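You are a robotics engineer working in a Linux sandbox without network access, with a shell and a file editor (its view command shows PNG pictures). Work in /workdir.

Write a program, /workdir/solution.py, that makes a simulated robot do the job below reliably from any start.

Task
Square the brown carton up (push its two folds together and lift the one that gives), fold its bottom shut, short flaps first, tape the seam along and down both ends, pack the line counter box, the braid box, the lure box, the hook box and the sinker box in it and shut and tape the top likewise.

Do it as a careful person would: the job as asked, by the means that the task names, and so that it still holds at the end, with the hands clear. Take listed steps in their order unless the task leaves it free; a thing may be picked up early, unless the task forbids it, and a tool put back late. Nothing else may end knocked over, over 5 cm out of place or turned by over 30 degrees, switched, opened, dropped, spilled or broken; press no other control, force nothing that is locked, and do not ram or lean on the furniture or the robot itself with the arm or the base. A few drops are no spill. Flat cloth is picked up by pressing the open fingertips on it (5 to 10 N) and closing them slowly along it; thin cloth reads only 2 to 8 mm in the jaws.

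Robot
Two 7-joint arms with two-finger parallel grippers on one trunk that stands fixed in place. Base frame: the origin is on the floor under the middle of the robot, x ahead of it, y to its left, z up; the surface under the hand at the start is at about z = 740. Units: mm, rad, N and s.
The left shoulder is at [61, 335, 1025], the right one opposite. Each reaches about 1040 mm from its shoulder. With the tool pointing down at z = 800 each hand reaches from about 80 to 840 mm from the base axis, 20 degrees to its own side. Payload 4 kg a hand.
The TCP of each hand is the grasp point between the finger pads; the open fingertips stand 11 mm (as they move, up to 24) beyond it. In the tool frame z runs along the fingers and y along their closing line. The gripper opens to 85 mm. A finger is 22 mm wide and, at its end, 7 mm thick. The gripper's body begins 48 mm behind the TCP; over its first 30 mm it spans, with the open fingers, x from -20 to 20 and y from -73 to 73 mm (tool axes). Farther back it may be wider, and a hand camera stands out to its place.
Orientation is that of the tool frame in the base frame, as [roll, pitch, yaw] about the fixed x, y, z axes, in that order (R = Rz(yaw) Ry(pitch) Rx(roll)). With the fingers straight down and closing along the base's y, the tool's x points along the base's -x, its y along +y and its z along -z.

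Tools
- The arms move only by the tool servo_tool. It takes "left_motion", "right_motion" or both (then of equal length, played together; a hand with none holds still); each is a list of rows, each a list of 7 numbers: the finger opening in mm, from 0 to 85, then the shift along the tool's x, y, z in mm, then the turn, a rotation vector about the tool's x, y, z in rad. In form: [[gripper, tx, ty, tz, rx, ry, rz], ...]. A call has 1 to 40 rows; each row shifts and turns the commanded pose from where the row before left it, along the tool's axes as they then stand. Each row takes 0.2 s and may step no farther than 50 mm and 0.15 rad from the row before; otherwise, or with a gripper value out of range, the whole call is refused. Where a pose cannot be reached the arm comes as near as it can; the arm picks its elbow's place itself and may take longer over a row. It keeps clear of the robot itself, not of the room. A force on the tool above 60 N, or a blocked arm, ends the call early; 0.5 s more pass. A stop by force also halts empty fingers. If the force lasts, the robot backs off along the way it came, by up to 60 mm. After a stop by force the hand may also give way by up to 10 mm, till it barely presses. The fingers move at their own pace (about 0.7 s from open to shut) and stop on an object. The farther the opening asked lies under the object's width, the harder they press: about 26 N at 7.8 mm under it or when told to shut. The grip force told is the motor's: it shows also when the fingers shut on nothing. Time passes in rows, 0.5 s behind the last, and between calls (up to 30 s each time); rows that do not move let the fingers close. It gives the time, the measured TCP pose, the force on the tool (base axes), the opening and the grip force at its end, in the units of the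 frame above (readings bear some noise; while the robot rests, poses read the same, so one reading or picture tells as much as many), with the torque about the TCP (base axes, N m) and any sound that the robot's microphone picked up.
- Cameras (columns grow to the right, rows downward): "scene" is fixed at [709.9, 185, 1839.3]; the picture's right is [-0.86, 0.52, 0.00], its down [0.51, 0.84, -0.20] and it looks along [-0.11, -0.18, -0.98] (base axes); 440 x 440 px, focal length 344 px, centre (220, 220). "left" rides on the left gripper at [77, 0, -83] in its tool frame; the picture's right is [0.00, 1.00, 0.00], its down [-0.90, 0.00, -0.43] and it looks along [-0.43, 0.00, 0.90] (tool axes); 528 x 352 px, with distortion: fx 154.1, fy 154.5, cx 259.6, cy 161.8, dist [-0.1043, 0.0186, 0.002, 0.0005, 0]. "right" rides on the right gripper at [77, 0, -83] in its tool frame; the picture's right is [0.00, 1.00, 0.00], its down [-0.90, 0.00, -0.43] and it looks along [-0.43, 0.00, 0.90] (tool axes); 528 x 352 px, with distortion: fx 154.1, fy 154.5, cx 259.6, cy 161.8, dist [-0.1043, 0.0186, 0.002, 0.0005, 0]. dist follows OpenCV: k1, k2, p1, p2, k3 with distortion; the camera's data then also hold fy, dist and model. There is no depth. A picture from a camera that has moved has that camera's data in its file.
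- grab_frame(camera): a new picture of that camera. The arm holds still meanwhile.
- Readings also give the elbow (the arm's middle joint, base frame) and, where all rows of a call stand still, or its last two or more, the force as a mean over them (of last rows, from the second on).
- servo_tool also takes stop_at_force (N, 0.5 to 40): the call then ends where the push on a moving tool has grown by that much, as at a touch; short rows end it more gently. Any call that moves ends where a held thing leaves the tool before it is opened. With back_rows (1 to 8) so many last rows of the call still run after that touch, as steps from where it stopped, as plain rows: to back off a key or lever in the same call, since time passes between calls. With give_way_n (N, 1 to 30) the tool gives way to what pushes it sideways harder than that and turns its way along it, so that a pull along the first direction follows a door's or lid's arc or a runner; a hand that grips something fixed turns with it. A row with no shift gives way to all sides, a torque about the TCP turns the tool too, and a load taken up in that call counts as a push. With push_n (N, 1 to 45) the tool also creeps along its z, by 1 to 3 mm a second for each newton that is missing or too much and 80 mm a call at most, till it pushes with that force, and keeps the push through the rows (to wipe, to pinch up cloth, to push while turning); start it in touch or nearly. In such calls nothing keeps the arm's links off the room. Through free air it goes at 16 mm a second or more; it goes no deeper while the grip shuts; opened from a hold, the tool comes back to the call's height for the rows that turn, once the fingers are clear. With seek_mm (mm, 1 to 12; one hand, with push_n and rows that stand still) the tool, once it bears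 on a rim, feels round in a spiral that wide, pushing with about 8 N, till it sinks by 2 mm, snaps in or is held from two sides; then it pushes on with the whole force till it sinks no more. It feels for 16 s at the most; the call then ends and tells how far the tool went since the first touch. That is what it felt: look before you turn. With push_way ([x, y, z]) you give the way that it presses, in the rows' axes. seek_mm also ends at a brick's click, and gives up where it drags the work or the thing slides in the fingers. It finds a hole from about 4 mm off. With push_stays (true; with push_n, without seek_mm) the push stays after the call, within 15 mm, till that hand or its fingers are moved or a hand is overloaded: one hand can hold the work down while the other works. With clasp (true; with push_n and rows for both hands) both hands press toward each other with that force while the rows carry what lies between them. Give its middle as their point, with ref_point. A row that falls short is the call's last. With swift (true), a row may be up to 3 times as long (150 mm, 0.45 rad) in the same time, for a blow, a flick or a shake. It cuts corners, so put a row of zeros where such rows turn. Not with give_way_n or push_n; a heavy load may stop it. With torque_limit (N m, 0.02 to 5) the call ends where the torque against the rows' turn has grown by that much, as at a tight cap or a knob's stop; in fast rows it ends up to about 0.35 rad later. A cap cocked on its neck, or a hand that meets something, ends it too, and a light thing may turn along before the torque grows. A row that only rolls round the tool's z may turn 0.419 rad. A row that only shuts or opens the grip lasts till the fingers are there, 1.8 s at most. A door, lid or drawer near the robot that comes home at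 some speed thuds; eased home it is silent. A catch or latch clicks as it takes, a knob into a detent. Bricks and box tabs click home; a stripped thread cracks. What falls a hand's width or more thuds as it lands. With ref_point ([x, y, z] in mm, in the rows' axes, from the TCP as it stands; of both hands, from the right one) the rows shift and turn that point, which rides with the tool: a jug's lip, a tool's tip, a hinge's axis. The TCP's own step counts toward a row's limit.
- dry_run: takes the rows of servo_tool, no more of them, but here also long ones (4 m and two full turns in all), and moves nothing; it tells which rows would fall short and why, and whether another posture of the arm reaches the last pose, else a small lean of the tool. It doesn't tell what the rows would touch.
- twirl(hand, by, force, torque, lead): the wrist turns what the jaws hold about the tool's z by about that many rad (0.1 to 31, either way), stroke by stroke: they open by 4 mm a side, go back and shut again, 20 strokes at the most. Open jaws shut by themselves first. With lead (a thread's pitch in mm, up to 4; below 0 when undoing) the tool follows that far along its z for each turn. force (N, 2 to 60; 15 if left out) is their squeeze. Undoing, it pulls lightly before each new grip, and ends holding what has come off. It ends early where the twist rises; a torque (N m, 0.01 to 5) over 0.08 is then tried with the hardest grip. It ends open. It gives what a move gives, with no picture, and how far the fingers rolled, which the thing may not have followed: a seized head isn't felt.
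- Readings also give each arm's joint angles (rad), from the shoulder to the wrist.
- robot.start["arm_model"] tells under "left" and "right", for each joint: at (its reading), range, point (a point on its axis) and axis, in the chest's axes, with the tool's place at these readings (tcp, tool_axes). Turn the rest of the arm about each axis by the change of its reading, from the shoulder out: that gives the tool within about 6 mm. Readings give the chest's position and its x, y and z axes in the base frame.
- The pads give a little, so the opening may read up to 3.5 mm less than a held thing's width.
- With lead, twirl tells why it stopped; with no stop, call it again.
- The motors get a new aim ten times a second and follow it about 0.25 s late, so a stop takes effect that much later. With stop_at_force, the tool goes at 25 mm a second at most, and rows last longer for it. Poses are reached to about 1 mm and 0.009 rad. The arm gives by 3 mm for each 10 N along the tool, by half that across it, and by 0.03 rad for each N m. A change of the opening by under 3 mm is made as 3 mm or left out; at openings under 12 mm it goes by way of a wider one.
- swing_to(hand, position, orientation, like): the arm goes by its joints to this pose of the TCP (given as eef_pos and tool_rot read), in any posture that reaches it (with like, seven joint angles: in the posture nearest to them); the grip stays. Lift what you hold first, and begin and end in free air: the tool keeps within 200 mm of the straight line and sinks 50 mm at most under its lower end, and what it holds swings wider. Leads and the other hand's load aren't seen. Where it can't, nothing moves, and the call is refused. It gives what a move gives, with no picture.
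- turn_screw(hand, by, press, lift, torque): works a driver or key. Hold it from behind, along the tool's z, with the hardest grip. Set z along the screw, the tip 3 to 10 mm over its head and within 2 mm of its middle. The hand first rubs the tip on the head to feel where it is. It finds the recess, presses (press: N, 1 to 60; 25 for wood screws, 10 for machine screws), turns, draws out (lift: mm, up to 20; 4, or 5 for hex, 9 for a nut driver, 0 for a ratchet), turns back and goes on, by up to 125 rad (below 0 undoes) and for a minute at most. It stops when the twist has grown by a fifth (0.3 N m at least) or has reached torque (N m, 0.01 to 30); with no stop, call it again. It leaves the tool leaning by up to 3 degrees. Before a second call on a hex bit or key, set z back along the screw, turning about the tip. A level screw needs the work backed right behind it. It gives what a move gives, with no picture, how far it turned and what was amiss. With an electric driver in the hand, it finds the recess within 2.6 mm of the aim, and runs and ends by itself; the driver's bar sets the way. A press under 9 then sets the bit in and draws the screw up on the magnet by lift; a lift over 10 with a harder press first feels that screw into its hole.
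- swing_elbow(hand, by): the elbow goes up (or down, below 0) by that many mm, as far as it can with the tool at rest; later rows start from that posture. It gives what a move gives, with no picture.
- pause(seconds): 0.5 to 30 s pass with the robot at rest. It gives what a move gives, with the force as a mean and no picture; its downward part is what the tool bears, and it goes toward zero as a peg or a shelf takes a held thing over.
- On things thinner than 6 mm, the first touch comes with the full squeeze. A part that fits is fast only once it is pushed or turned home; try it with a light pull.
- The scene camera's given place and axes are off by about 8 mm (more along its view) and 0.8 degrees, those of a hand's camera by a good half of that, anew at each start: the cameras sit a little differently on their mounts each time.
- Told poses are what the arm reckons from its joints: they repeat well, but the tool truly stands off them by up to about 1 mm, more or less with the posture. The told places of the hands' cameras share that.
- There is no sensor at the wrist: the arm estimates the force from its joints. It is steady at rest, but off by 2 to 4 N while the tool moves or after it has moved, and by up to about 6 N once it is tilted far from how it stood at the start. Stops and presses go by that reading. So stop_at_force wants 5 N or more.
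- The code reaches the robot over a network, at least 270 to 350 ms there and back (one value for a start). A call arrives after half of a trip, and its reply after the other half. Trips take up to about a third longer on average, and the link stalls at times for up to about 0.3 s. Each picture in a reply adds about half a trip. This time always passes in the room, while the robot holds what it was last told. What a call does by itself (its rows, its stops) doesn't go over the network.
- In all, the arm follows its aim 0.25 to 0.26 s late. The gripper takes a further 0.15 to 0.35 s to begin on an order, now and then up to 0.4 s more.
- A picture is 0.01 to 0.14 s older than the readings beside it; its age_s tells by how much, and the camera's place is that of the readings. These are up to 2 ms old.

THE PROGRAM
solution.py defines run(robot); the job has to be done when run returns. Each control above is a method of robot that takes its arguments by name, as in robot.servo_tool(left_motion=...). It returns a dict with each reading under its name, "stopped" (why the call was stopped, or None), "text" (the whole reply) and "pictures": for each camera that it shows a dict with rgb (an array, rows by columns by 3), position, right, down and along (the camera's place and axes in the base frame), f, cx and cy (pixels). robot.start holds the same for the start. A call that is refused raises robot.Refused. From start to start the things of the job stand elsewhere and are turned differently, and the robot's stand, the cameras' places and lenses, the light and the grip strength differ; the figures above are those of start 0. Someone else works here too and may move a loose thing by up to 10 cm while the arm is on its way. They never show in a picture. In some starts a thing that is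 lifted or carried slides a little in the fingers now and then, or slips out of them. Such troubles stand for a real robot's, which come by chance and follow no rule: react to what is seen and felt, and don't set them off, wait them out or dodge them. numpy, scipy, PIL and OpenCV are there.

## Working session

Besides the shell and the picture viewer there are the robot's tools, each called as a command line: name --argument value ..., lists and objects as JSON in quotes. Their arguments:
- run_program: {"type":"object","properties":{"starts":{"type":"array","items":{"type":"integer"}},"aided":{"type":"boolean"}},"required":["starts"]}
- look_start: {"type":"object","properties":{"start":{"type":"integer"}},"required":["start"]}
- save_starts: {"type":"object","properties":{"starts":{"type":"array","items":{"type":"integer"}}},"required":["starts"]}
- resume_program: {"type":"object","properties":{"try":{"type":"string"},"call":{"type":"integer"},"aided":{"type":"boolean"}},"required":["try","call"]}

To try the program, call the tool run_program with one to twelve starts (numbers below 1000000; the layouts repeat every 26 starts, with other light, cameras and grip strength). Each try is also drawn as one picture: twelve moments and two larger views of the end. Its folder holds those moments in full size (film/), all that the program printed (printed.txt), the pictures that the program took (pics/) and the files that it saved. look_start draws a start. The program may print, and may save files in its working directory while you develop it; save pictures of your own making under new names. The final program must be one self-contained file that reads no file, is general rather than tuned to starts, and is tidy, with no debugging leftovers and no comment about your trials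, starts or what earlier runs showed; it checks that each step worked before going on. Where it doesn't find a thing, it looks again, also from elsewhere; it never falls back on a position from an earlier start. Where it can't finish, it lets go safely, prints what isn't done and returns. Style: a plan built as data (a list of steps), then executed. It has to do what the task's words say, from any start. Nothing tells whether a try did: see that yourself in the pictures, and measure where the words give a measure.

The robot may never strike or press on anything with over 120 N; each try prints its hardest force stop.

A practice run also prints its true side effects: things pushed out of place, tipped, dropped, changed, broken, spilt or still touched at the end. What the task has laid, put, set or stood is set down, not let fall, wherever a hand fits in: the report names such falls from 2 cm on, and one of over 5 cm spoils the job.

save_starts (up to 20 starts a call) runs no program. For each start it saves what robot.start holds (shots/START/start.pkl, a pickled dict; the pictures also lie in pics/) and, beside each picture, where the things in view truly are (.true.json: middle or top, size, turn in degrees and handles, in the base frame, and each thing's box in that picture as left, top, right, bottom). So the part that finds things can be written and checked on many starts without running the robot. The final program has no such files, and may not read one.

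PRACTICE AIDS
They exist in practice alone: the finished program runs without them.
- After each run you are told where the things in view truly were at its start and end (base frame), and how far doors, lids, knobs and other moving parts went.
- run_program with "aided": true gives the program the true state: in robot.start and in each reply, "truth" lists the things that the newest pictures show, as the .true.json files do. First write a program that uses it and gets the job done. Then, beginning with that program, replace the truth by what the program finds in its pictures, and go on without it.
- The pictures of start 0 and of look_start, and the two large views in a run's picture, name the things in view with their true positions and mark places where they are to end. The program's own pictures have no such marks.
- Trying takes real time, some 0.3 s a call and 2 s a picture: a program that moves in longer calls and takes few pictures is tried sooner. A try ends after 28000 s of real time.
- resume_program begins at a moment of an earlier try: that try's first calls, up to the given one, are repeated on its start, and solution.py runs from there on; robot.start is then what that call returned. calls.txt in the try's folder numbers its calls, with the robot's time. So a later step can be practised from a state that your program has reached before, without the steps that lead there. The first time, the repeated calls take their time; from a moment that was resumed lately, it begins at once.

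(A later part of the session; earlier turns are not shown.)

```bash
cd /workdir && cat src/50_job.py src/60_square.py
```

```text
# ---------------------------------------------------------------- what is known while the job goes on

BOXES = {'line counter box': ((85, 52, 40), (27, 7, 0.8, 150)),
         'braid box': ((75, 52, 36), (120, 45, 0.25, 70)),
         'lure box': ((110, 38, 28), (217, 25, 0.4, 110)),
         'hook box': ((66, 38, 24), (4, 11, 0.5, 175)),
         'sinker box': ((60, 44, 28), (54, 10, 0.6, 150))}
SIDE = {'left': 1, 'right': -1}
ON_LEGS, ON_BOTTOM = TABLE + 126, TABLE + 52      # height of the carton's middle
TABLE_TOP = block(np.eye(4), (150, 1500), (-900, 900), (0, TABLE))
TRIES = 3


class Job:
    def __init__(self, robot):
        self.robot = robot
        self.mounts = {camera: np.zeros(6) for camera in MOUNT_SPREAD}
        self.carton, self.gun = Carton(), Gun()
        self.boxes = {name: Box(name, *looks) for name, looks in BOXES.items()}
        self.packed, self.held, self.grasp = [], {}, {}      # a grasp is a held thing's pose in the tool frame
        self.edge = self.leaflet = self.gun_home = self.gun_rest = None
        self.arms = Arms(robot, self.obstacles)

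    def things(self, *but):
        """Blocks of the things that are in no hand."""
        return [part for thing in (self.carton, self.gun, *self.boxes.values())
                if thing not in but and thing not in self.held.values() for part in thing.bulk()]

    def obstacles(self):
        if self.leaflet is None:
            return [(raised(TABLE_TOP[0], 150), TABLE_TOP[1])]
        return self.room() + self.things()

    def room(self):
        """The table, the sloping leaflet and the wall behind it."""
        return [TABLE_TOP, block(self.leaflet @ pose(rotation=turn(X, 36)), (0, 700), (0, 300), (-200, 0)),
                block(self.leaflet, (-900, 1200), (260, 500), (0, 1200))]

    def take(self, *cameras):
        arms = self.arms.body('left') + self.arms.body('right')
        return [View(camera, self.robot.grab_frame(camera=camera)['pictures'][camera], self.mounts, arms)
                for camera in cameras or MOUNT_SPREAD]

    def stand_by(self, target, nearer=0, hands=HANDS):
        """Hands to where their cameras look at a place from either side."""
        for hand in hands:
            away = vec(-130 - nearer, (300 - nearer) * SIDE[hand], 330)
            self.arms.travel(hand, [camera_at(target + away, target)])

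    def park(self, hand):
        """A hand out of the other's way, with its camera still on the carton."""
        self.arms.travel(hand, [camera_at(vec(380, 90 + 440 * SIDE[hand], 1130), vec(600, 90, TABLE))])

    def sight_carton(self, views, unknown):
        """Fit the carton to pictures; unknown gives the range of each angle that may have changed much."""
        carton, others = self.carton, self.things(self.carton, *self.packed)
        carton.spread[4:] = [0, 0, 5 * (carton.angle > 5 or 6 in unknown)] + [0] * 8 if carton.lying else \
            [0.5, 0.5, 3] + [8] * 4 + [2 * (carton.state[11] < 45)] * 4
        first = carton.state.copy()
        for span, step, turns in ((18, 6, range(-6, 7, 3)), (120, 8, range(-32, 33, 4))):
            carton.state = first.copy()
            for _ in range(1 + bool(unknown)):
                search(carton, views, span, step, turns, others)
                for k, (low, high) in unknown.items():
                    search(carton, views, 12 * carton.lying, 6, np.arange(low, high + 1, 4) - carton.state[k], others, k)
                span, step, turns = 9, 3, range(-2, 3, 2)
            refine([carton], views, others)
            if agreement(carton, views, others)[0] > 0.3:
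                return True
        carton.state = first
        return False

    def see_carton(self, unknown=(), hands=()):
        """Look at the carton; the named hands are free to go and look.  Gives its middle, level."""
        for attempt in range(TRIES):
            self.stand_by(self.carton.middle()[:3, 3], 70 * attempt, hands)
            if self.sight_carton(self.take(), dict(unknown)):
                return upright(*self.carton.middle()[:3, 3], self.carton.state[3])
        raise Trouble('the carton is not to be seen')

    def sight(self, thing, views):
        """Fit a thing on the table to pictures: near its last place, else anywhere."""
        others, first = self.things(thing, *self.packed), thing.state.copy()
        search(thing, views, 12, 3, range(-6, 7, 3), others)
        refine([thing], views, others)
        edges, colour = agreement(thing, views, others)
        if edges < 0.5 or colour < 0.15:
            edges, colour = find(thing, views, others)
        if edges < 0.45 or colour < 0.15:
            thing.state = first
            return False
        return True

    def see(self, thing, hands):
        """Look at a thing on the table, if need be from elsewhere too."""
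        for attempt in range(TRIES + 1):
            if attempt:
                self.stand_by(thing.place()[:3, 3] * (0.8 if thing is self.gun else 1, 1, 1), 70 * (attempt - 1), hands)
            if self.sight(thing, self.take('scene', *hands)):
                return thing.place()
        raise Trouble('the %s is not to be seen' % thing.name)

    def pick(self, hand, thing):
        self.held[hand], self.grasp[hand] = thing, inverse(self.arms.pose(hand)) @ thing.place()
        self.arms.load[hand] = [(inverse(self.arms.pose(hand)) @ M, half) for M, half in thing.bulk()]

    def let_go(self, hand, opening):
        self.held.pop(hand, None)
        self.arms.load[hand] = ()
        self.arms.grip(**{hand: opening})

    def least_lean(self, hand, make, leans, spare=8):
        """The first of these leans at which the poses made with it are all within reach."""
        room = [self.arms.chain[hand].spare_reach(*make(lean)) for lean in leans]
        return leans[int(np.argmax(np.minimum(room, spare)))]

    def best_spot(self, height, works, gun_fetched):
        """Where the carton best stands: on the table, off the other things, and in reach for the works.

        Each work is a hand and the poses that it has to take, in the carton's frame.
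        """
        loose = outline([part for box in self.boxes.values() if box not in self.packed for part in box.blocks()], 5)
        hand = self.gun.place() @ GUN_GRASP
        wrist = hand[:3, 3] - WRIST * hand[:3, 2]
        arm = np.vstack([np.linspace(hand[:3, 3], wrist, 8), np.linspace(wrist, self.arms.chain['left'].shoulder, 14)])
        places = np.array([(x, y, height) for x in range(440, 760, 10) for y in range(-60, 300, 10)], float)
        best = -np.inf, None
        for yaw in range(75, 111, 5):
            R = turn(Z, yaw)

            def outside(points, half):
                out = np.abs((points - places[:, None]) @ R) - half
                return (np.linalg.norm(np.maximum(out, 0), axis=2) + np.minimum(out.max(axis=2), 0)).min(axis=1)

            corners = places[:, None] + np.array([(114 * a, 79 * b, 0) for a in (1, -1) for b in (1, -1)]) @ R.T
            rooms = [-apply(inverse(self.edge), corners)[..., 1].max(axis=1) - 12,
                     -apply(inverse(self.leaflet), corners)[..., 1].max(axis=1) - 30,
                     outside(loose, (114, 79, 200)) - 40, outside(arm, (114, 79, gun_fetched)) - 55]
            for hand, poses in works:
                wrists = places[:, None] + np.array([M[:3, 3] - WRIST * M[:3, 2] for M in poses]) @ R.T
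                stretch = np.linalg.norm(wrists - self.arms.chain[hand].shoulder, axis=2)
                rooms.append(np.minimum(720 - stretch, stretch - 290).min(axis=1))
            marks = sum(np.minimum(room, 25) + 3 * np.minimum(room, 0) for room in rooms)
            marks -= abs(yaw - 90) / 4 + np.linalg.norm(places[:, :2] - (580, 100), axis=1) / 50
            if marks.max() > best[0]:
                best = marks.max(), pose(places[marks.argmax()], R)
        return best[1]


def look_round(job):
    """Find everything, and from several sides, which also tells how the cameras sit on their mounts."""
    carton, gun, arms = job.carton, job.gun, job.arms
    for attempt in range(TRIES):
        job.stand_by(vec(600, 60, TABLE + 40), 70 * attempt)
        views = job.take()
        find(carton, views[:1])
        refine([carton], views, reaches=(7, 5, 4, 3, 2), mounts=job.mounts)
        if agreement(carton, views)[0] > 0.4:
            break
    else:
        raise Trouble('the flat carton is not to be seen')
    middle, near = apply(carton.place(), [(0, 0, 0), (-230, -60, 0)])
    sights = {'left': [(vec(640, 330, 1090), vec(1000, 120, TABLE), Z), (middle + (-40, 30, 330), middle, X),
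                       (middle + (-100, 20, 280), middle - 30 * X, Y)],
              'right': [(near + (20, -30, 330), near, X), (near + (0, -60, 270), near + 40 * X, -Y)]}
    for hand in HANDS:
        back = arms.aim[hand]
        for place, target, up in sights[hand]:
            arms.travel(hand, [camera_at(place, target, up)])
            views += job.take(hand)
        arms.travel(hand, [back])
    refine([carton], views, reaches=(6, 4, 3, 2, 1.5), mounts=job.mounts)
    found = [carton]
    for thing in (gun, *job.boxes.values()):
        if find(thing, views, [part for other in found for part in other.bulk()])[0] > 0.4:
            found.append(thing)
    for _ in range(2):
        refine(found, views, mounts=job.mounts)
    job.edge = border(views[0], middle[:2], 1, (-200, 350), (90, 330))
    job.leaflet = border(views[0], middle[:2], -1, (-130, 130), (130, 480))
    for thing in (gun, *job.boxes.values()):
        if thing not in found:
            thing.state[:2] = (900, 100) if thing is gun else near[:2]
            job.see(thing, HANDS)
    job.leaflet = job.leaflet @ pose((apply(inverse(job.leaflet), gun.place()[:3, 3])[0] + 130, 0, 0))
    job.gun_home = gun.place()


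# ---------------------------------------------------------------- squaring the carton up
# The flat carton's frame has its origin on the table under the near fold, and x points to the far fold.

def flat_frame(carton):
    return carton.place() @ pose((-185, 0, -Carton.BOARD))


def near_finger(C, x, z):
    return C @ hand_at(vec(x, 0, z), DOWN, (11, 0, 20))


def far_finger(C, x, z, lean=0):
    return C @ hand_at(vec(x, 0, z + max(lean, 0) / 5), turn(Y, lean) @ DOWN, (-11, 0, 20))


def cage(C, angle, depth=0, back=0):
    """The open right hand astride the upper near corner of the lying carton, whose walls meet at this angle."""
    opening, lean = 55, 25
    R = frame(vec(sin(lean), 0, -cos(lean)), -Y)
    z = 8 + 150 * sin(angle) - opening * sin(lean) - depth
    if angle > 90 - lean:
        x = 150 - (4 + (z - 4) * cos(angle)) / sin(angle)
    else:
        x = 147 - 150 * cos(angle) + (4 + 150 * sin(angle) - z) * sin(lean) / cos(lean)
    return C @ hand_at(vec(x - back, 0, z), R, (0, -np.sign(R[0, 1]) * opening / 2, tip(opening)))


def room_to_square(job, C, others):
    """By how much the tightest of the needs of squaring is met, were the flat carton at C."""
    taken = [block(C, (-26, 400), (-33, 33), (-50, 200)), block(C, (0, 370), (-127, 127), (-50, 200))]
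    left, right = (job.arms.chain[hand] for hand in HANDS)
    return min(distances(others, taken).min() - 6,
               left.spare_reach(far_finger(C, 380, 3, -6), far_finger(C, 263, 6, 14), far_finger(C, 246, 6, 22)) - 6,
               right.spare_reach(cage(C, 135), near_finger(C, 0, 160)) - 6,
               -apply(inverse(job.edge) @ C, [(0, 51, 0), (390, 51, 0)])[:, 1].max() - 15,
               -apply(inverse(job.leaflet) @ C, [(0, -127, 0), (370, -127, 0)])[:, 1].max() - 10)


def slide_flat(job):
    """Slide the flat carton under two fingertips until both folds are free and in reach."""
    arms = job.arms
    shoves = sorted(itertools.product(range(-180, 91, 10), range(-100, 181, 10), range(-20, 46, 5)),
                    key=lambda shove: np.hypot(*shove[:2]) + 2.5 * abs(shove[2]))
    for _ in range(TRIES):
        C, others = flat_frame(job.carton), outline(job.things(job.carton), 9)
        if room_to_square(job, C, others) > -3:
            return
        best = -np.inf, C
        for x, y, turned in shoves:
            goal = C @ upright(185 + x, y, 0, turned) @ pose((-185, 0, 0))
            room = room_to_square(job, goal, others)
            if room > best[0] + 0.5 and all(distances(others, [block(between(C, goal, share), (0, 370), (-127, 127),
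                                                                     (-50, 200))]).min() > 0 for share in (0.25, 0.5, 0.75)):
                best = room, goal
            if best[0] > 4:
                break
        if best[0] < room_to_square(job, C, others) + 3:
            return
        stations = [between(C, best[1], share) for share in np.linspace(0, 1, 7)]
        ways = {}
        for hand, x in (('left', 280), ('right', 50)):
            toward = unit((arms.chain[hand].shoulder - apply(C, (x, 0, 0)))[:2] @ C[:2, :2])

            def press(lean):
                R = frame(-vec(*toward * sin(lean), cos(lean)), X)
                return [station @ hand_on(vec(x, 0, 5.5), Z, R) for station in stations]

            ways[hand] = press(job.least_lean(hand, press, (12, 20, 28, 36, 44), 15))
            arms.opening[hand] = 0
            arms.travel(hand, [raised(ways[hand][0], 70)] + ways[hand])
        job.see_carton()
        if apart(flat_frame(job.carton), C)[0] < 12:
            arms.move(**{hand: raised(way[0], 15) for hand, way in ways.items()})
            arms.move(**{hand: way[0] for hand, way in ways.items()}, speed=20, rest=1)
            arms.go(**ways, speed=40, spin=10, rest=1)
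            arms.move(**{hand: raised(arms.aim[hand], 80) for hand in HANDS})
            job.carton.put(best[1] @ pose((185, 0, Carton.BOARD)))
        job.see_carton(hands=HANDS)


def pop_open(job):
    """Push the two folds together and lift the near one, which gives."""
    arms, carton = job.arms, job.carton
    arms.opening.update(left=50, right=50)
    for _ in range(TRIES):
        C = flat_frame(carton)
        lean = job.least_lean('left', lambda lean: [far_finger(C, 380, 3, lean), far_finger(C, 380, 60, lean)], (0, -3, -6, -9), 5)
        arms.travel('left', [far_finger(C, 380, 60, lean), far_finger(C, 378, 3, lean), far_finger(C, 246, 6, 22)])
        arms.travel('right', [near_finger(C, -6, 90), near_finger(C, -6, 3), cage(C, 30, -60, 15), cage(C, 135)])
        job.see_carton()
        if max(apart(flat_frame(carton), C)) < 10:
            break
        slide_flat(job)
    C = flat_frame(carton)

    def squeeze(far, near, z, **how):
        arms.move(left=far_finger(C, far, z, lean), right=near_finger(C, near, z), **how)

    squeeze(378, -6, 45)
    squeeze(378, -6, 3, speed=50)
    squeeze(366, 10, 3, speed=20)
    squeeze(366, 12, 23, speed=20)
    squeeze(354, 24, 23, speed=10, rest=2)
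    job.see_carton({6: (2, 26)})
    if carton.angle > 7:
        angles = (25, 35, 45, 55, 65, 78, 60, 45, 35, 25)
        arms.move(left=[far_finger(C, 234 + 150 * cos(a), 6, max(lean, a - 62)) for a in angles],
                  right=[near_finger(C, 8, 150 * sin(a) - 8) for a in angles], speed=40, rest=2)
        arms.move(right=[near_finger(C, 0, 70), near_finger(C, 0, 160)], left=far_finger(C, 378, 6, lean))
        carton.state[6] = 26
    else:
        squeeze(366, 10, 3, speed=20)
        squeeze(378, -6, 3, speed=20)
        squeeze(378, -6, 60)


def overbend(job):
    """Push the walls well past the square and keep them there, so that they spring back to the square."""
    arms, carton = job.arms, job.carton
    C, first = flat_frame(carton), min(carton.angle, 88)
    lean = job.least_lean('left', lambda lean: [far_finger(C, 378, 6, lean)], (0, -3, -6, -9), 5)
    angles = np.linspace(first, 90, 8)
    drawn = 150 * (cos(first) - cos(angles))
    behind = [far_finger(C, 372 - shift, 6, max(lean, a - 68)) for a, shift in zip(angles, drawn)]
    astride = [cage(C, a, -1, shift) for a, shift in zip(angles, drawn)]
    arms.opening.update(left=50, right=55)
    if apart(arms.aim['left'], behind[0])[0] > 30:
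        arms.travel('left', [behind[0] @ pose((8, 0, -90))] + behind)
    arms.travel('right', [cage(C, first, -60, 15)] + astride + [cage(C, 135, 0, drawn[-1])])
    arms.move(left=behind[0] @ pose((4, 0, 0)), right=cage(C, first, -3, 10), speed=100)
    arms.move(left=behind, right=astride, speed=40, rest=1)
    arms.move(right=cage(C, 90, 6, drawn[-1]), speed=15, rest=1)
    C = C @ pose((1.5 - drawn[-1], 0, 0))
    arms.move(left=[far_finger(C, 390, 6, 20), far_finger(C, 470, 30, 0), far_finger(C, 500, 200, -20)])
    arms.move(right=[cage(C, *step) for step in ((95, 5), (100, 4), (110, 2), (120, 1), (137, 1))], speed=30)
    arms.wait(30)
    arms.move(right=[cage(C, a, -4) for a in (120, 110, 100, 90)] + [cage(C, 90, -10, 10), cage(C, 90, -80, 20)], speed=50)
    carton.put(C @ pose((185, 0, Carton.BOARD)))
    carton.state[6] = 88


def square_up(job):
    for _ in range(2 * TRIES):
        if job.carton.angle < 12:
            pop_open(job)
            job.see_carton({6: (2, 50)})
        else:
            overbend(job)
            job.see_carton({6: (30, 98)}, HANDS)
        if job.carton.angle > 85:
            return
    raise Trouble('the carton does not stay square')


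LEG_PINCH = pose((0, -77, 103), frame(vec(-sin(30), 0, -cos(30)), -X))


def stand_up(job):
    """Pinch the upper long flap of the bottom and stand the carton on its top flaps."""
    arms, carton = job.arms, job.carton
    W = job.best_spot(ON_LEGS + 2, [('left', [raised(LEG_PINCH, 20)]), *closing_works()], 60)
    for _ in range(TRIES):
        K = carton.middle()
        carried = [pose((*between(K, W, share)[:2, 3], height), between(K, W, share)[:3, :3]) @ LEG_PINCH
                   for share, height in ((0, 890), (0.25, 925), (0.5, 935), (0.75, 920), (1, 885))]
        pinch = K @ LEG_PINCH
        arms.opening['left'] = 50
        arms.travel('left', [pinch @ pose((0, 0, -100)), pinch, *carried, W @ LEG_PINCH])
        job.see_carton()
        if apart(carton.middle(), K)[0] > 10:
            continue
        arms.move(left=carton.middle() @ LEG_PINCH, rest=1)
        arms.grip(left=0)
        job.pick('left', carton)
        arms.move(left=carried, speed=80, spin=22, rest=1)
        arms.move(left=W @ LEG_PINCH, speed=30, rest=2)
        job.let_go('left', 40)
        carton.lying = False
        carton.put(raised(W, -2))
        arms.move(left=W @ LEG_PINCH @ pose((0, 0, -60)))
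        job.see_carton(hands=HANDS)
        return
    raise Trouble('the carton does not keep still')
```

```bash
cd /workdir && cat src/70_shut.py src/80_pack.py src/90_plan.py
```

```text
# ---------------------------------------------------------------- folding the flaps
# Poses are in the standing carton's frame: x along the seam to the robot's left, y towards the robot.

def on_flap(out, folded, along_flap):
    """A place on the outer face of the flap on this side, and that face's normal."""
    hinge = 112 * out + 47 * Z if abs(out[0]) > 0.5 else 77 * out + 51 * Z
    normal = cos(folded) * out + sin(folded) * Z
    return hinge + along_flap * (cos(folded) * Z - sin(folded) * out) + 2 * normal, normal


def short_finger(hand, folded, off=0):
    out, lean = SIDE[hand] * X, np.interp(folded, (0, 90, 135), (40, 25, 15))
    place, normal = on_flap(out, folded, 60)
    return hand_on(place + off * normal, normal, frame(-sin(lean) * out - cos(lean) * Z, out))


def long_finger(hand, folded, off=0, inward=0):
    end = SIDE[hand] * X
    place, normal = on_flap(-SIDE[hand] * Y, folded, 60)
    return hand_on(place + off * normal + np.interp(folded, (30, 80), (-3, 15)) * end, normal,
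                   turn(X, -inward) @ frame(-sin(35) * end - cos(35) * Z, end))


def bar(x, z, y):
    """The shut right hand, nearly level, with its fingers across the seam."""
    return hand_at(vec(x, y, z), frame(-cos(14) * Y - sin(14) * Z, Z), (-11, 0, 24))


def closing_works():
    return [('left', [short_finger('left', 0, 20), short_finger('left', 60), raised(long_finger('left', 0, 10, 10), 15),
                      gun_at(-160, 0, 88) @ GUN_GRASP, gun_at(160, 0, 50) @ GUN_GRASP]),
            ('right', [short_finger('right', 0, 20), short_finger('right', 120), long_finger('right', 0, 10),
                       bar(40, 120, -40), bar(-60, 75, 110)])]


def fold_short_flaps(job, overbent):
    """Bend both short flaps well past the level and keep them there, so that they spring back to it."""
    arms, carton = job.arms, job.carton
    arms.opening.update(left=0, right=0)
    for _ in range(2 * TRIES):
        W = job.see_carton({7: (-8, 96), 9: (-8, 96)} if carton.flaps.max() > 20 else ())
        first = {'left': carton.flaps[0], 'right': carton.flaps[2]}
        if min(first.values()) > 83:
            return

        def stroke(hand):
            return [W @ short_finger(hand, folded) for folded in np.linspace(first[hand], overbent, 12)]

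        for hand in HANDS:
            arms.travel(hand, [W @ short_finger(hand, first[hand], 25)] + stroke(hand))
        before, W = W, job.see_carton()
        if max(apart(before, W)) > 12:
            continue
        arms.move(**{hand: stroke(hand) for hand in HANDS}, speed=40)
        arms.wait(45)
        arms.move(**{hand: [W @ short_finger(hand, folded, 3) for folded in (120, 100, 85)]
                     + [W @ raised(short_finger(hand, 75, 3), 90)] for hand in HANDS}, speed=60)
        carton.flaps[::2] = 88
    raise Trouble('the short flaps do not stay down')


def fold_long_flaps(job, overbent):
    """Fold both long flaps onto the short ones and keep them there, so that they stay half shut."""
    arms, carton = job.arms, job.carton
    for _ in range(2 * TRIES):
        W = job.see_carton({8: (-8, 92), 10: (-8, 92)} if carton.flaps[1::2].max() > 10 else ())
        first = {'left': carton.flaps[3], 'right': carton.flaps[1]}
        if min(first.values()) > 38:
            return
        inward = {'left': job.least_lean('left', lambda lean: [W @ raised(long_finger('left', 0, 15, lean), 30)],
                                         (0, 5, 10, 15)), 'right': 0}

        def finger(hand, folded, off=0):
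            return W @ long_finger(hand, folded, off, inward[hand])

        def stroke(hand):
            return [finger(hand, folded) for folded in np.linspace(first[hand], 93, 9)]

        for hand in HANDS:
            arms.travel(hand, [raised(finger(hand, first[hand], 15), 30), finger(hand, first[hand], 12)] + stroke(hand))
        before, W = W, job.see_carton()
        if max(apart(before, W)) > 12:
            continue
        arms.move(**{hand: finger(hand, first[hand], 12) for hand in HANDS})
        if arms.go(**{hand: stroke(hand) for hand in HANDS}, speed=25, guard=16):
            arms.wait(60)
            arms.move(**{hand: [finger(hand, folded, 3) for folded in (80, 65, 50, 38)]
                         + [raised(finger(hand, 38, 3), 50)] for hand in HANDS}, speed=50)
            carton.flaps[1::2] = 50
        else:
            arms.move(**{hand: raised(finger(hand, 0, 15), 30) for hand in HANDS}, speed=50)
            carton.flaps[::2] = 75
            carton.flaps[1::2] = 11
            fold_short_flaps(job, overbent)
    raise Trouble('the long flaps do not fold')


# ---------------------------------------------------------------- the tape gun

GUN_GRASP = pose((-95, -30, 5), frame(vec(sin(52), 0, -cos(52)), Z))
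HANDLE_END = vec(-178, -30, 6)


def end_pinch(G, askew=0):
    """The left hand round the very end of the gun's handle, coming from behind it."""
    return G @ pose(HANDLE_END, turn(Z, askew) @ frame(vec(cos(25), 0, -sin(25)), Z))


def shove_gun(job, plan):
    """Slide the gun on the table by the end of its handle.

    From the gun's pose, plan gives how far to swivel it about its roll and how far then to pull it.
    """
    arms, G = job.arms, job.gun.place()
    arms.opening['left'] = 60
    for _ in range(TRIES):
        swivel, pull = plan(G)
        turned = G @ upright(0, 0, 0, swivel)
        goal = turned @ pose((-pull, 0, 0))
        arc = [end_pinch(G @ upright(0, 0, 0, a), swivel - a) for a in np.linspace(0, swivel, 5)]
        arms.travel('left', [arc[0] @ pose((0, 0, -80))] + arc + [end_pinch(goal), end_pinch(goal) @ pose((0, 0, -60))])
        before, G = G, job.see(job.gun, ['left'])
        if max(apart(before, G)) < 6:
            break
    arms.move(left=arc[0], speed=60)
    arms.opening['left'] = 42
    arms.move(left=arc, speed=25)
    arms.grip(left=0)
    if arms.width('left') > 15:
        arms.go(left=end_pinch(goal), speed=40, rest=1)
        job.gun.put(goal)
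    arms.grip(left=60)
    arms.move(left=arms.aim['left'] @ pose((0, 0, -60)))
    job.see(job.gun, ['left'])


def draw_gun_near(job):
    """Swivel and pull the gun no farther than it takes for the left hand to reach round its handle."""
    chain = job.arms.chain['left']

    def plan(G):
        turned = (yaw_of(G) - yaw_of(job.gun_home) + 180) % 360 - 180
        least = next((a for a in range(0, 30, 2) if chain.spare_reach(end_pinch(G, a)) > 5), 30)
        ways = [(a, pull) for a in range(least, int(max(least, 21 - turned)) + 1) for pull in range(0, 200, 5)]
        return max(ways, key=lambda way: 9 * min(10, chain.spare_reach(
            G @ upright(0, 0, 0, way[0]) @ pose((-way[1], 0, 0)) @ GUN_GRASP)) - way[0] - way[1])

    for _ in range(TRIES):
        if chain.spare_reach(job.gun.place() @ GUN_GRASP) > 3:
            return
        shove_gun(job, plan)
    if chain.spare_reach(job.gun.place() @ GUN_GRASP) < 0:
        raise Trouble('the tape gun is out of reach')


def push_gun_home(job):
    def plan(G):
        return 0, -apply(inverse(G), job.gun_home[:3, 3])[0]

    for _ in range(TRIES):
        if abs(plan(job.gun.place())[1]) < 22:
            return
        shove_gun(job, plan)
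    raise Trouble('the tape gun is not back in its place')


def gun_at(x, z, pitch):
    """The gun with its roller's axle at (x, z) over the seam and its handle raised by this angle."""
    nose, back = -cos(pitch) * X - sin(pitch) * Z, cos(pitch) * Z - sin(pitch) * X
    return pose((x, 0, z), np.column_stack([nose, back, Y])) @ pose(-Gun.ROLLER)


def see_held(job, hand, spread, cameras):
    """Measure how the thing in a hand has slid; gives the hand's pose in its frame, or None if it is gone."""
    arms, thing = job.arms, job.held[hand]
    if arms.width(hand) < 15:
        return None
    thing.hold(arms.pose(hand) @ job.grasp[hand])
    usual, thing.spread = thing.spread, vec(*spread)
    views = job.take(*cameras)
    refine([thing], views, job.things(), (9, 6, 4, 3, 2, 1.5))
    thing.spread = usual
    if agreement(thing, views, job.things())[0] > 0.35:
        job.grasp[hand] = inverse(arms.pose(hand)) @ thing.place()
    return inverse(job.grasp[hand])


def fetch_gun(job, then):
    """Take the gun by its handle and bring it to the first of some poses."""
    arms, gun = job.arms, job.gun
    for _ in range(2 * TRIES):
        draw_gun_near(job)
        G = gun.place()
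        grasp = G @ GUN_GRASP
        arms.opening['left'] = 60
        arms.travel('left', [grasp @ pose((0, 0, -110)), grasp, raised(grasp @ pose((0, 0, -30)), 150)])
        if max(apart(job.see(gun, ['left']), G)) > 15 or arms.chain['left'].spare_reach(gun.place() @ GUN_GRASP) < 0:
            continue
        job.gun_rest = gun.place()
        grasp = job.gun_rest @ GUN_GRASP
        arms.move(left=grasp @ pose((0, 0, -55)))
        arms.move(left=grasp, speed=60, rest=1)
        arms.grip(left=0)
        if 19 < arms.width('left') < 26:
            job.pick('left', gun)
            arms.move(left=[raised(grasp, 25), raised(grasp @ pose((0, 0, -30)), 150)], speed=80)
            arms.travel('left', [M @ GUN_GRASP for M in then], by=GUN_DETOURS)
            return
        arms.grip(left=60)
        arms.move(left=grasp @ pose((0, 0, -110)))
    raise Trouble('the tape gun cannot be taken')


def lay_gun_down(job):
    arms = job.arms
    rest = job.gun_rest @ inverse(job.grasp['left'])
    arms.travel('left', [raised(rest @ pose((0, 0, -30)), 150), raised(rest, 25), rest], by=GUN_DETOURS)
    arms.move(left=raised(rest, 25), speed=100)
    arms.go(left=raised(rest, -1), speed=25, rest=1, guard=12)
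    job.gun.put(job.gun_rest)
    job.let_go('left', 60)
    arms.move(left=arms.aim['left'] @ pose((0, 0, -110)))
    job.see(job.gun, ['left'])


GUN_DETOURS = [pose((x, y, 1150), frame(vec(0.8, -0.3, -0.5), Z)) for x, y in ((750, 350), (680, 200))]

# Where the roller's axle is aimed (x, z) and the handle's pitch.  The aim lies a little inside the carton,
# and the springs of arm and grip turn that into the roller's pressure.
UP_THE_NEAR_END = [(-135, -5, 88), (-115, -5, 88), (-115, 48, 88), (-118, 62, 88), (-113, 70, 88), (-99, 69, 88),
                   (-88, 61, 88), (-70, 60, 88)]
ALONG_THE_SEAM = [(0, 60, 65), (80, 60, 40)]
DOWN_THE_FAR_END = [(110, 60, 35), (119, 59, 33), (123, 54, 31), (121, 45, 30), (113, 42, 30), (113, 0, 30)]
CUTTING = [(115, 0, pitch) for pitch in (40, 47, 52, 56, 60)]
AWAY = [(140, 0, 56), (170, 40, 56)]


def hold_flaps(job, W):
    """Press the long flaps down with the right hand."""
    arms = job.arms
    way = [W @ bar(40, z, y) for z, y in ((125, -40), (75, -34), (55, -16), (45, -12))]
    arms.opening['right'] = 0
    arms.travel('right', way + [W @ bar(40, 75, 110), W @ bar(-60, 75, 110), W @ bar(-60, 45, -2)])
    arms.move(right=way, speed=40, rest=1)
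    job.carton.flaps[:] = 89


def run_tape(job):
    """Lay one strip up the near end, along the seam and down the far end, and cut it."""
    arms = job.arms
    hold_flaps(job, job.see_carton(hands=['left']))
    W = job.see_carton()
    track = [(-165, 30, 88)] + UP_THE_NEAR_END + ALONG_THE_SEAM + DOWN_THE_FAR_END + CUTTING + AWAY
    for _ in range(TRIES):
        fetch_gun(job, [W @ gun_at(*station) for station in track])
        grasp = see_held(job, 'left', (6, 1, 3, 1, 2, 4), ('left', 'scene'))
        if grasp is None:
            job.let_go('left', 60)
            job.gun.put(job.gun_rest)
            job.see(job.gun, ['left'])
        elif max(apart(grasp, GUN_GRASP)) > 12:
            lay_gun_down(job)
        else:
            break
    else:
        raise Trouble('the tape gun does not stay in the hand')

    def roll(stations, speed=30):
        arms.move(left=[W @ gun_at(*station) @ grasp for station in stations], speed=speed, rest=1)

    roll(UP_THE_NEAR_END)
    arms.move(right=[raised(arms.aim['right'], 25), W @ bar(40, 75, 110)])
    roll(ALONG_THE_SEAM, 45)
    arms.move(right=[W @ bar(-60, 75, 110), W @ bar(-60, 70, -2)])
    arms.move(right=W @ bar(-60, 44, -2), speed=20, rest=1)
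    W = job.see_carton()
    roll(DOWN_THE_FAR_END)
    arms.heard = ''
    for station in CUTTING:
        roll([station])
        if 'snap' in arms.heard:
            break
    roll(AWAY, 60)
    arms.move(right=[W @ bar(-60, 75, -2), W @ bar(-60, 130, 100)])
    lay_gun_down(job)


def tape_shows(view, W, strip, beside):
    """How much the colour along a strip on the carton differs from that on both sides of it."""
    colours = [np.log(np.median(sample(view.rgb, view.pixels(apply(W, strip + k * beside))), axis=0) + 10)
               for k in (0, -1, 1)]
    return min(np.linalg.norm(colours[0] - other) for other in colours[1:])


def taped(job):
    """Whether tape is seen down both ends and along the seam."""
    W = job.carton.middle()
    for hand in HANDS:
        eye = W @ camera_at(vec(SIDE[hand] * 300, 30, 190), vec(SIDE[hand] * 100, 0, 20))
        job.arms.travel(hand, [eye])
    W, marks = job.see_carton(), []
    for hand, view in zip(HANDS, job.take(*HANDS)):
        down = np.array([(SIDE[hand] * 114, y, z) for y in range(-12, 13, 4) for z in range(12, 26, 3)])
        top = np.array([(SIDE[hand] * x, y, 54) for y in (-15, -10, 10, 15) for x in range(10, 80, 8)])
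        marks += [tape_shows(view, W, strip, 48 * Y) for strip in (down, top)]
    return min(marks) > 0.1


def tape_seam(job):
    for _ in range(TRIES):
        run_tape(job)
        if taped(job):
            return
    raise Trouble('the tape does not show all along')


# ---------------------------------------------------------------- turning the carton over

def clasp(hand, rolled, off, lifted):
    """The open hand with its fingertips at an end wall, while the carton is rolled about its seam."""
    end, pitch = SIDE[hand] * X, 30 - rolled * 65 / 180
    return raised(pose(rotation=turn(X, rolled)) @ hand_on((114 + off) * end, end, frame(-cos(pitch) * end - sin(pitch) * Z, -Z), 85), lifted)


def turn_over(job):
    """Clasp the carton by its ends, roll it half a turn and set it down on its taped bottom."""
    arms, carton = job.arms, job.carton
    packing = [('left', [raised(hand_at(vec(x, -20, 0), turn(X, -16) @ DOWN, (0, 0, 0)), 170) for x in (0, 48)]),
               ('right', [raised(hand_at(vec(-48, -20, 0), turn(Y, -8) @ turn(X, -16) @ DOWN, (0, 0, 0)), 170)])]
    goal = job.best_spot(ON_BOTTOM + 1, packing + closing_works(), 60)
    arms.opening.update(left=85, right=85)
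    W = carton.middle()
    for _ in range(TRIES):
        W = upright(*W[:3, 3], yaw_of(W))
        high = raised(goal, W[2, 3] - goal[2, 3])
        ways = {hand: [between(W, high, a / 180) @ clasp(hand, a, -4, 85) for a in range(0, 181, 15)]
                + [goal @ clasp(hand, 180, -4, 20)] for hand in HANDS}
        for hand in HANDS:
            arms.travel(hand, [W @ clasp(hand, 0, 50, 20), W @ clasp(hand, 0, 0, 0)] + ways[hand])
        before, W = W, job.see_carton()
        if max(apart(before, W)) < 8:
            break
    arms.move(**{hand: W @ clasp(hand, 0, 8, 0) for hand in HANDS}, speed=80)
    arms.move(**{hand: W @ clasp(hand, 0, -4, 0) for hand in HANDS}, speed=15, rest=1)
    arms.move(**{hand: W @ clasp(hand, 0, -4, 40) for hand in HANDS}, speed=60)
    arms.move(**ways, speed=80, spin=28)
    arms.move(**{hand: goal @ clasp(hand, 180, -4, 0) for hand in HANDS}, speed=25, rest=2)
    arms.move(**{hand: [goal @ clasp(hand, 180, 15, 0), goal @ clasp(hand, 180, 50, 70)] for hand in HANDS}, speed=80)
    carton.put(raised(goal, -1))
    carton.state[6:] = [180 - carton.angle] + [0] * 4 + [90] * 4
    job.see_carton(hands=HANDS)


# ---------------------------------------------------------------- packing

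def packing_ways(job, box, x, y, base, tilt):
    """Ways to take a box and set it in the carton, the best first: hand, grasp and the box's pose in the carton.

    The hand is nearly as wide as the carton, so it tilts to bring the box near a long wall.
    """
    W, width = job.carton.middle(), box.size[1]
    inside = job.carton.blocks() + [part for other in job.packed for part in other.blocks()]
    around = job.things(box) + job.room()
    slot = W @ pose((x, y, base - 41 + width / 2 * abs(sin(tilt))), turn(X, tilt)) @ pose((0, 0, box.size[2] / 2))
    narrow, wide = hand_points(width + 7), hand_points(width + 16)
    ways = []
    for lean, facing, off in itertools.product(range(-30, 31, 10), (1, -1), (0, -12 * np.sign(x))):
        grasp = pose((off, 0, max(box.size[2] / 2 + 3, 34 - box.size[2] / 2)), frame(vec(sin(lean), 0, -cos(lean)), facing * X))
        room, shift = max((distances(apply(slot @ grasp, narrow) + k * W[:3, 1], inside).min() - abs(k) / 10, k)
                          for k in range(-8, 9, 2))
        goal = pose(shift * W[:3, 1]) @ slot
        for turned, hand in itertools.product((0, 180), HANDS):
            taken = box.place() @ upright(0, 0, 0, turned) @ grasp
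            free = distances(apply(taken, wide), around).min()
            reach = job.arms.chain[hand].spare_reach(taken, raised(taken, 90), raised(goal @ grasp, OVER_THE_FLAPS - base))
            mark = 3 * min(room, 5) + 2 * min(free, 8) + min(reach, 30) / 3 - abs(lean) / 10 - abs(off) / 6
            ways.append((mark - 100 * (min(room + 2, free, reach) < 0), hand, turned, grasp, goal))
    return [way[1:] for way in sorted(ways, key=lambda way: -way[0])]


OVER_THE_FLAPS = 182


def sweep(job, hand, box):
    """Push a box that was just let go against the far wall with the shut fingers, to make room for the next row."""
    arms, W = job.arms, job.carton.middle()
    held = inverse(W) @ arms.aim[hand]
    straight = frame(held[:3, 2] * (1, 0, 1), held[:3, 0] * (1, 0, 1))
    x = apply(held, (0, 0, 24))[0]

    def finger(y, z, tilt):
        return W @ hand_at(vec(x, y, z), turn(X, -tilt) @ straight, (0, 0, 24))

    arms.move(**{hand: raised(arms.aim[hand], 40)}, speed=60)
    arms.grip(**{hand: 0})
    arms.move(**{hand: finger(9, 8, 0)}, speed=60)
    if arms.go(**{hand: finger(9, -26, 0)}, speed=25, guard=8):
        arms.go(**{hand: finger(-15, -26, 9)}, speed=20, rest=1, guard=8)
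        box.put(W @ pose((apply(inverse(W), box.place()[:3, 3])[0], -48, box.size[2] / 2 - 44)))
    arms.move(**{hand: [finger(-11, -20, 9), finger(-26, 140, 16)]}, speed=100)


def take_box(job, box, slot):
    """Take a box off the table; gives the hand, the grasp and where the box is to go, or None."""
    arms = job.arms
    for hand, turned, grasp, goal in packing_ways(job, box, *slot)[:8]:
        taken = box.place() @ upright(0, 0, 0, turned) @ grasp
        path = [raised(taken, 90), taken, raised(taken, 90)]
        if arms.chain[hand].postures(path + [raised(goal @ grasp, OVER_THE_FLAPS - slot[2]), goal @ grasp], arms.joints(hand)):
            break
    job.park(HANDS[1 - HANDS.index(hand)])
    arms.opening[hand] = box.size[1] + 16
    arms.travel(hand, path + [raised(goal @ grasp, OVER_THE_FLAPS - slot[2]), goal @ grasp])
    before = box.place()
    if max(apart(job.see(box, [hand]), before)) > 10:
        return None
    taken = box.place() @ upright(0, 0, 0, turned) @ grasp
    arms.move(**{hand: raised(taken, 35)}, speed=100)
    if arms.go(**{hand: taken}, speed=25, rest=1, guard=12):
        arms.grip(**{hand: box.size[1] - 4})
        if abs(arms.width(hand) - box.size[1] + 0.5) < 2:
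            box.put(box.place() @ upright(0, 0, 0, turned))
            job.pick(hand, box)
            arms.move(**{hand: raised(taken, 90)}, speed=100)
            return hand, goal
        arms.grip(**{hand: box.size[1] + 16})
    arms.move(**{hand: raised(taken, 90)})
    job.see(box, [hand])
    return None


def pack(job, name, slot, swept):
    arms, box = job.arms, job.boxes[name]
    for _ in range(2 * TRIES):
        job.see_carton()
        job.see(box, HANDS)
        taken = take_box(job, box, slot)
        if taken is None:
            continue
        hand, goal = taken
        planned = goal @ inverse(job.grasp[hand])
        arms.travel(hand, [raised(planned, OVER_THE_FLAPS - slot[2]), planned])
        before = job.carton.middle()
        job.see_carton()
        goal = job.carton.middle() @ inverse(before) @ goal
        see_held(job, hand, (6, 0, 4, 0, 0, 6), [hand])
        planned = pose(goal[:3, 3] - apply(planned, job.grasp[hand][:3, 3])) @ planned
        arms.move(**{hand: raised(planned, OVER_THE_FLAPS - slot[2])})
        arms.move(**{hand: raised(planned, 55)}, speed=80)
        arms.go(**{hand: planned}, speed=25, rest=1, guard=10)
        job.let_go(hand, box.size[1] + 7)
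        box.put(upright(*goal[:2, 3], ON_BOTTOM - 44 + slot[2] + box.size[2] / 2, yaw_of(goal)))
        job.packed.append(box)
        if swept:
            sweep(job, hand, box)
        else:
            arms.move(**{hand: raised(arms.aim[hand], 170 - slot[2])}, speed=100)
        return
    raise Trouble('the %s cannot be taken' % name)


def clear_hands(job):
    job.arms.grip(left=85, right=85)
    for hand in HANDS:
        job.park(hand)


# ---------------------------------------------------------------- the plan

# A box's slot: x and y in the carton, the height of what it stands on, and the hand's tilt.
PLAN = [
    ('look round', look_round),
    ('slide the flat carton to a free place', slide_flat),
    ('bring the tape gun within reach', draw_gun_near),
    ('square the carton up', square_up),
    ('stand the carton bottom up', stand_up),
    ('fold the short flaps of the bottom', fold_short_flaps, 135),
    ('fold the long flaps of the bottom', fold_long_flaps, 135),
    ('tape the bottom', tape_seam),
    ('turn the carton over', turn_over),
    ('pack the line counter box', pack, 'line counter box', (-48, -29, 0, -16), True),
    ('pack the braid box', pack, 'braid box', (48, -29, 0, -16), True),
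    ('pack the lure box', pack, 'lure box', (-42, 27, 0, 14), False),
    ('pack the hook box', pack, 'hook box', (60, 27, 0, 14), False),
    ('pack the sinker box', pack, 'sinker box', (-12, 22, 28, 12), False),
    ('fold the short flaps of the top', fold_short_flaps, 128),
    ('fold the long flaps of the top', fold_long_flaps, 128),
    ('tape the top', tape_seam),
    ('push the tape gun back to its place', push_gun_home),
    ('take the hands away', clear_hands),
]


def give_up(job):
    """Set down what is held and draw the hands back."""


def run(robot):
    job = Job(robot)
    for number, (_, step, *details) in enumerate(PLAN):
        try:
            step(job, *details)
        except (Trouble, robot.Refused) as trouble:
            print('Stopped: %s.  Not done: %s.' % (trouble, '; '.join(entry[0] for entry in PLAN[number:])))
            give_up(job)
            return
    print('The carton is packed and taped.')
```

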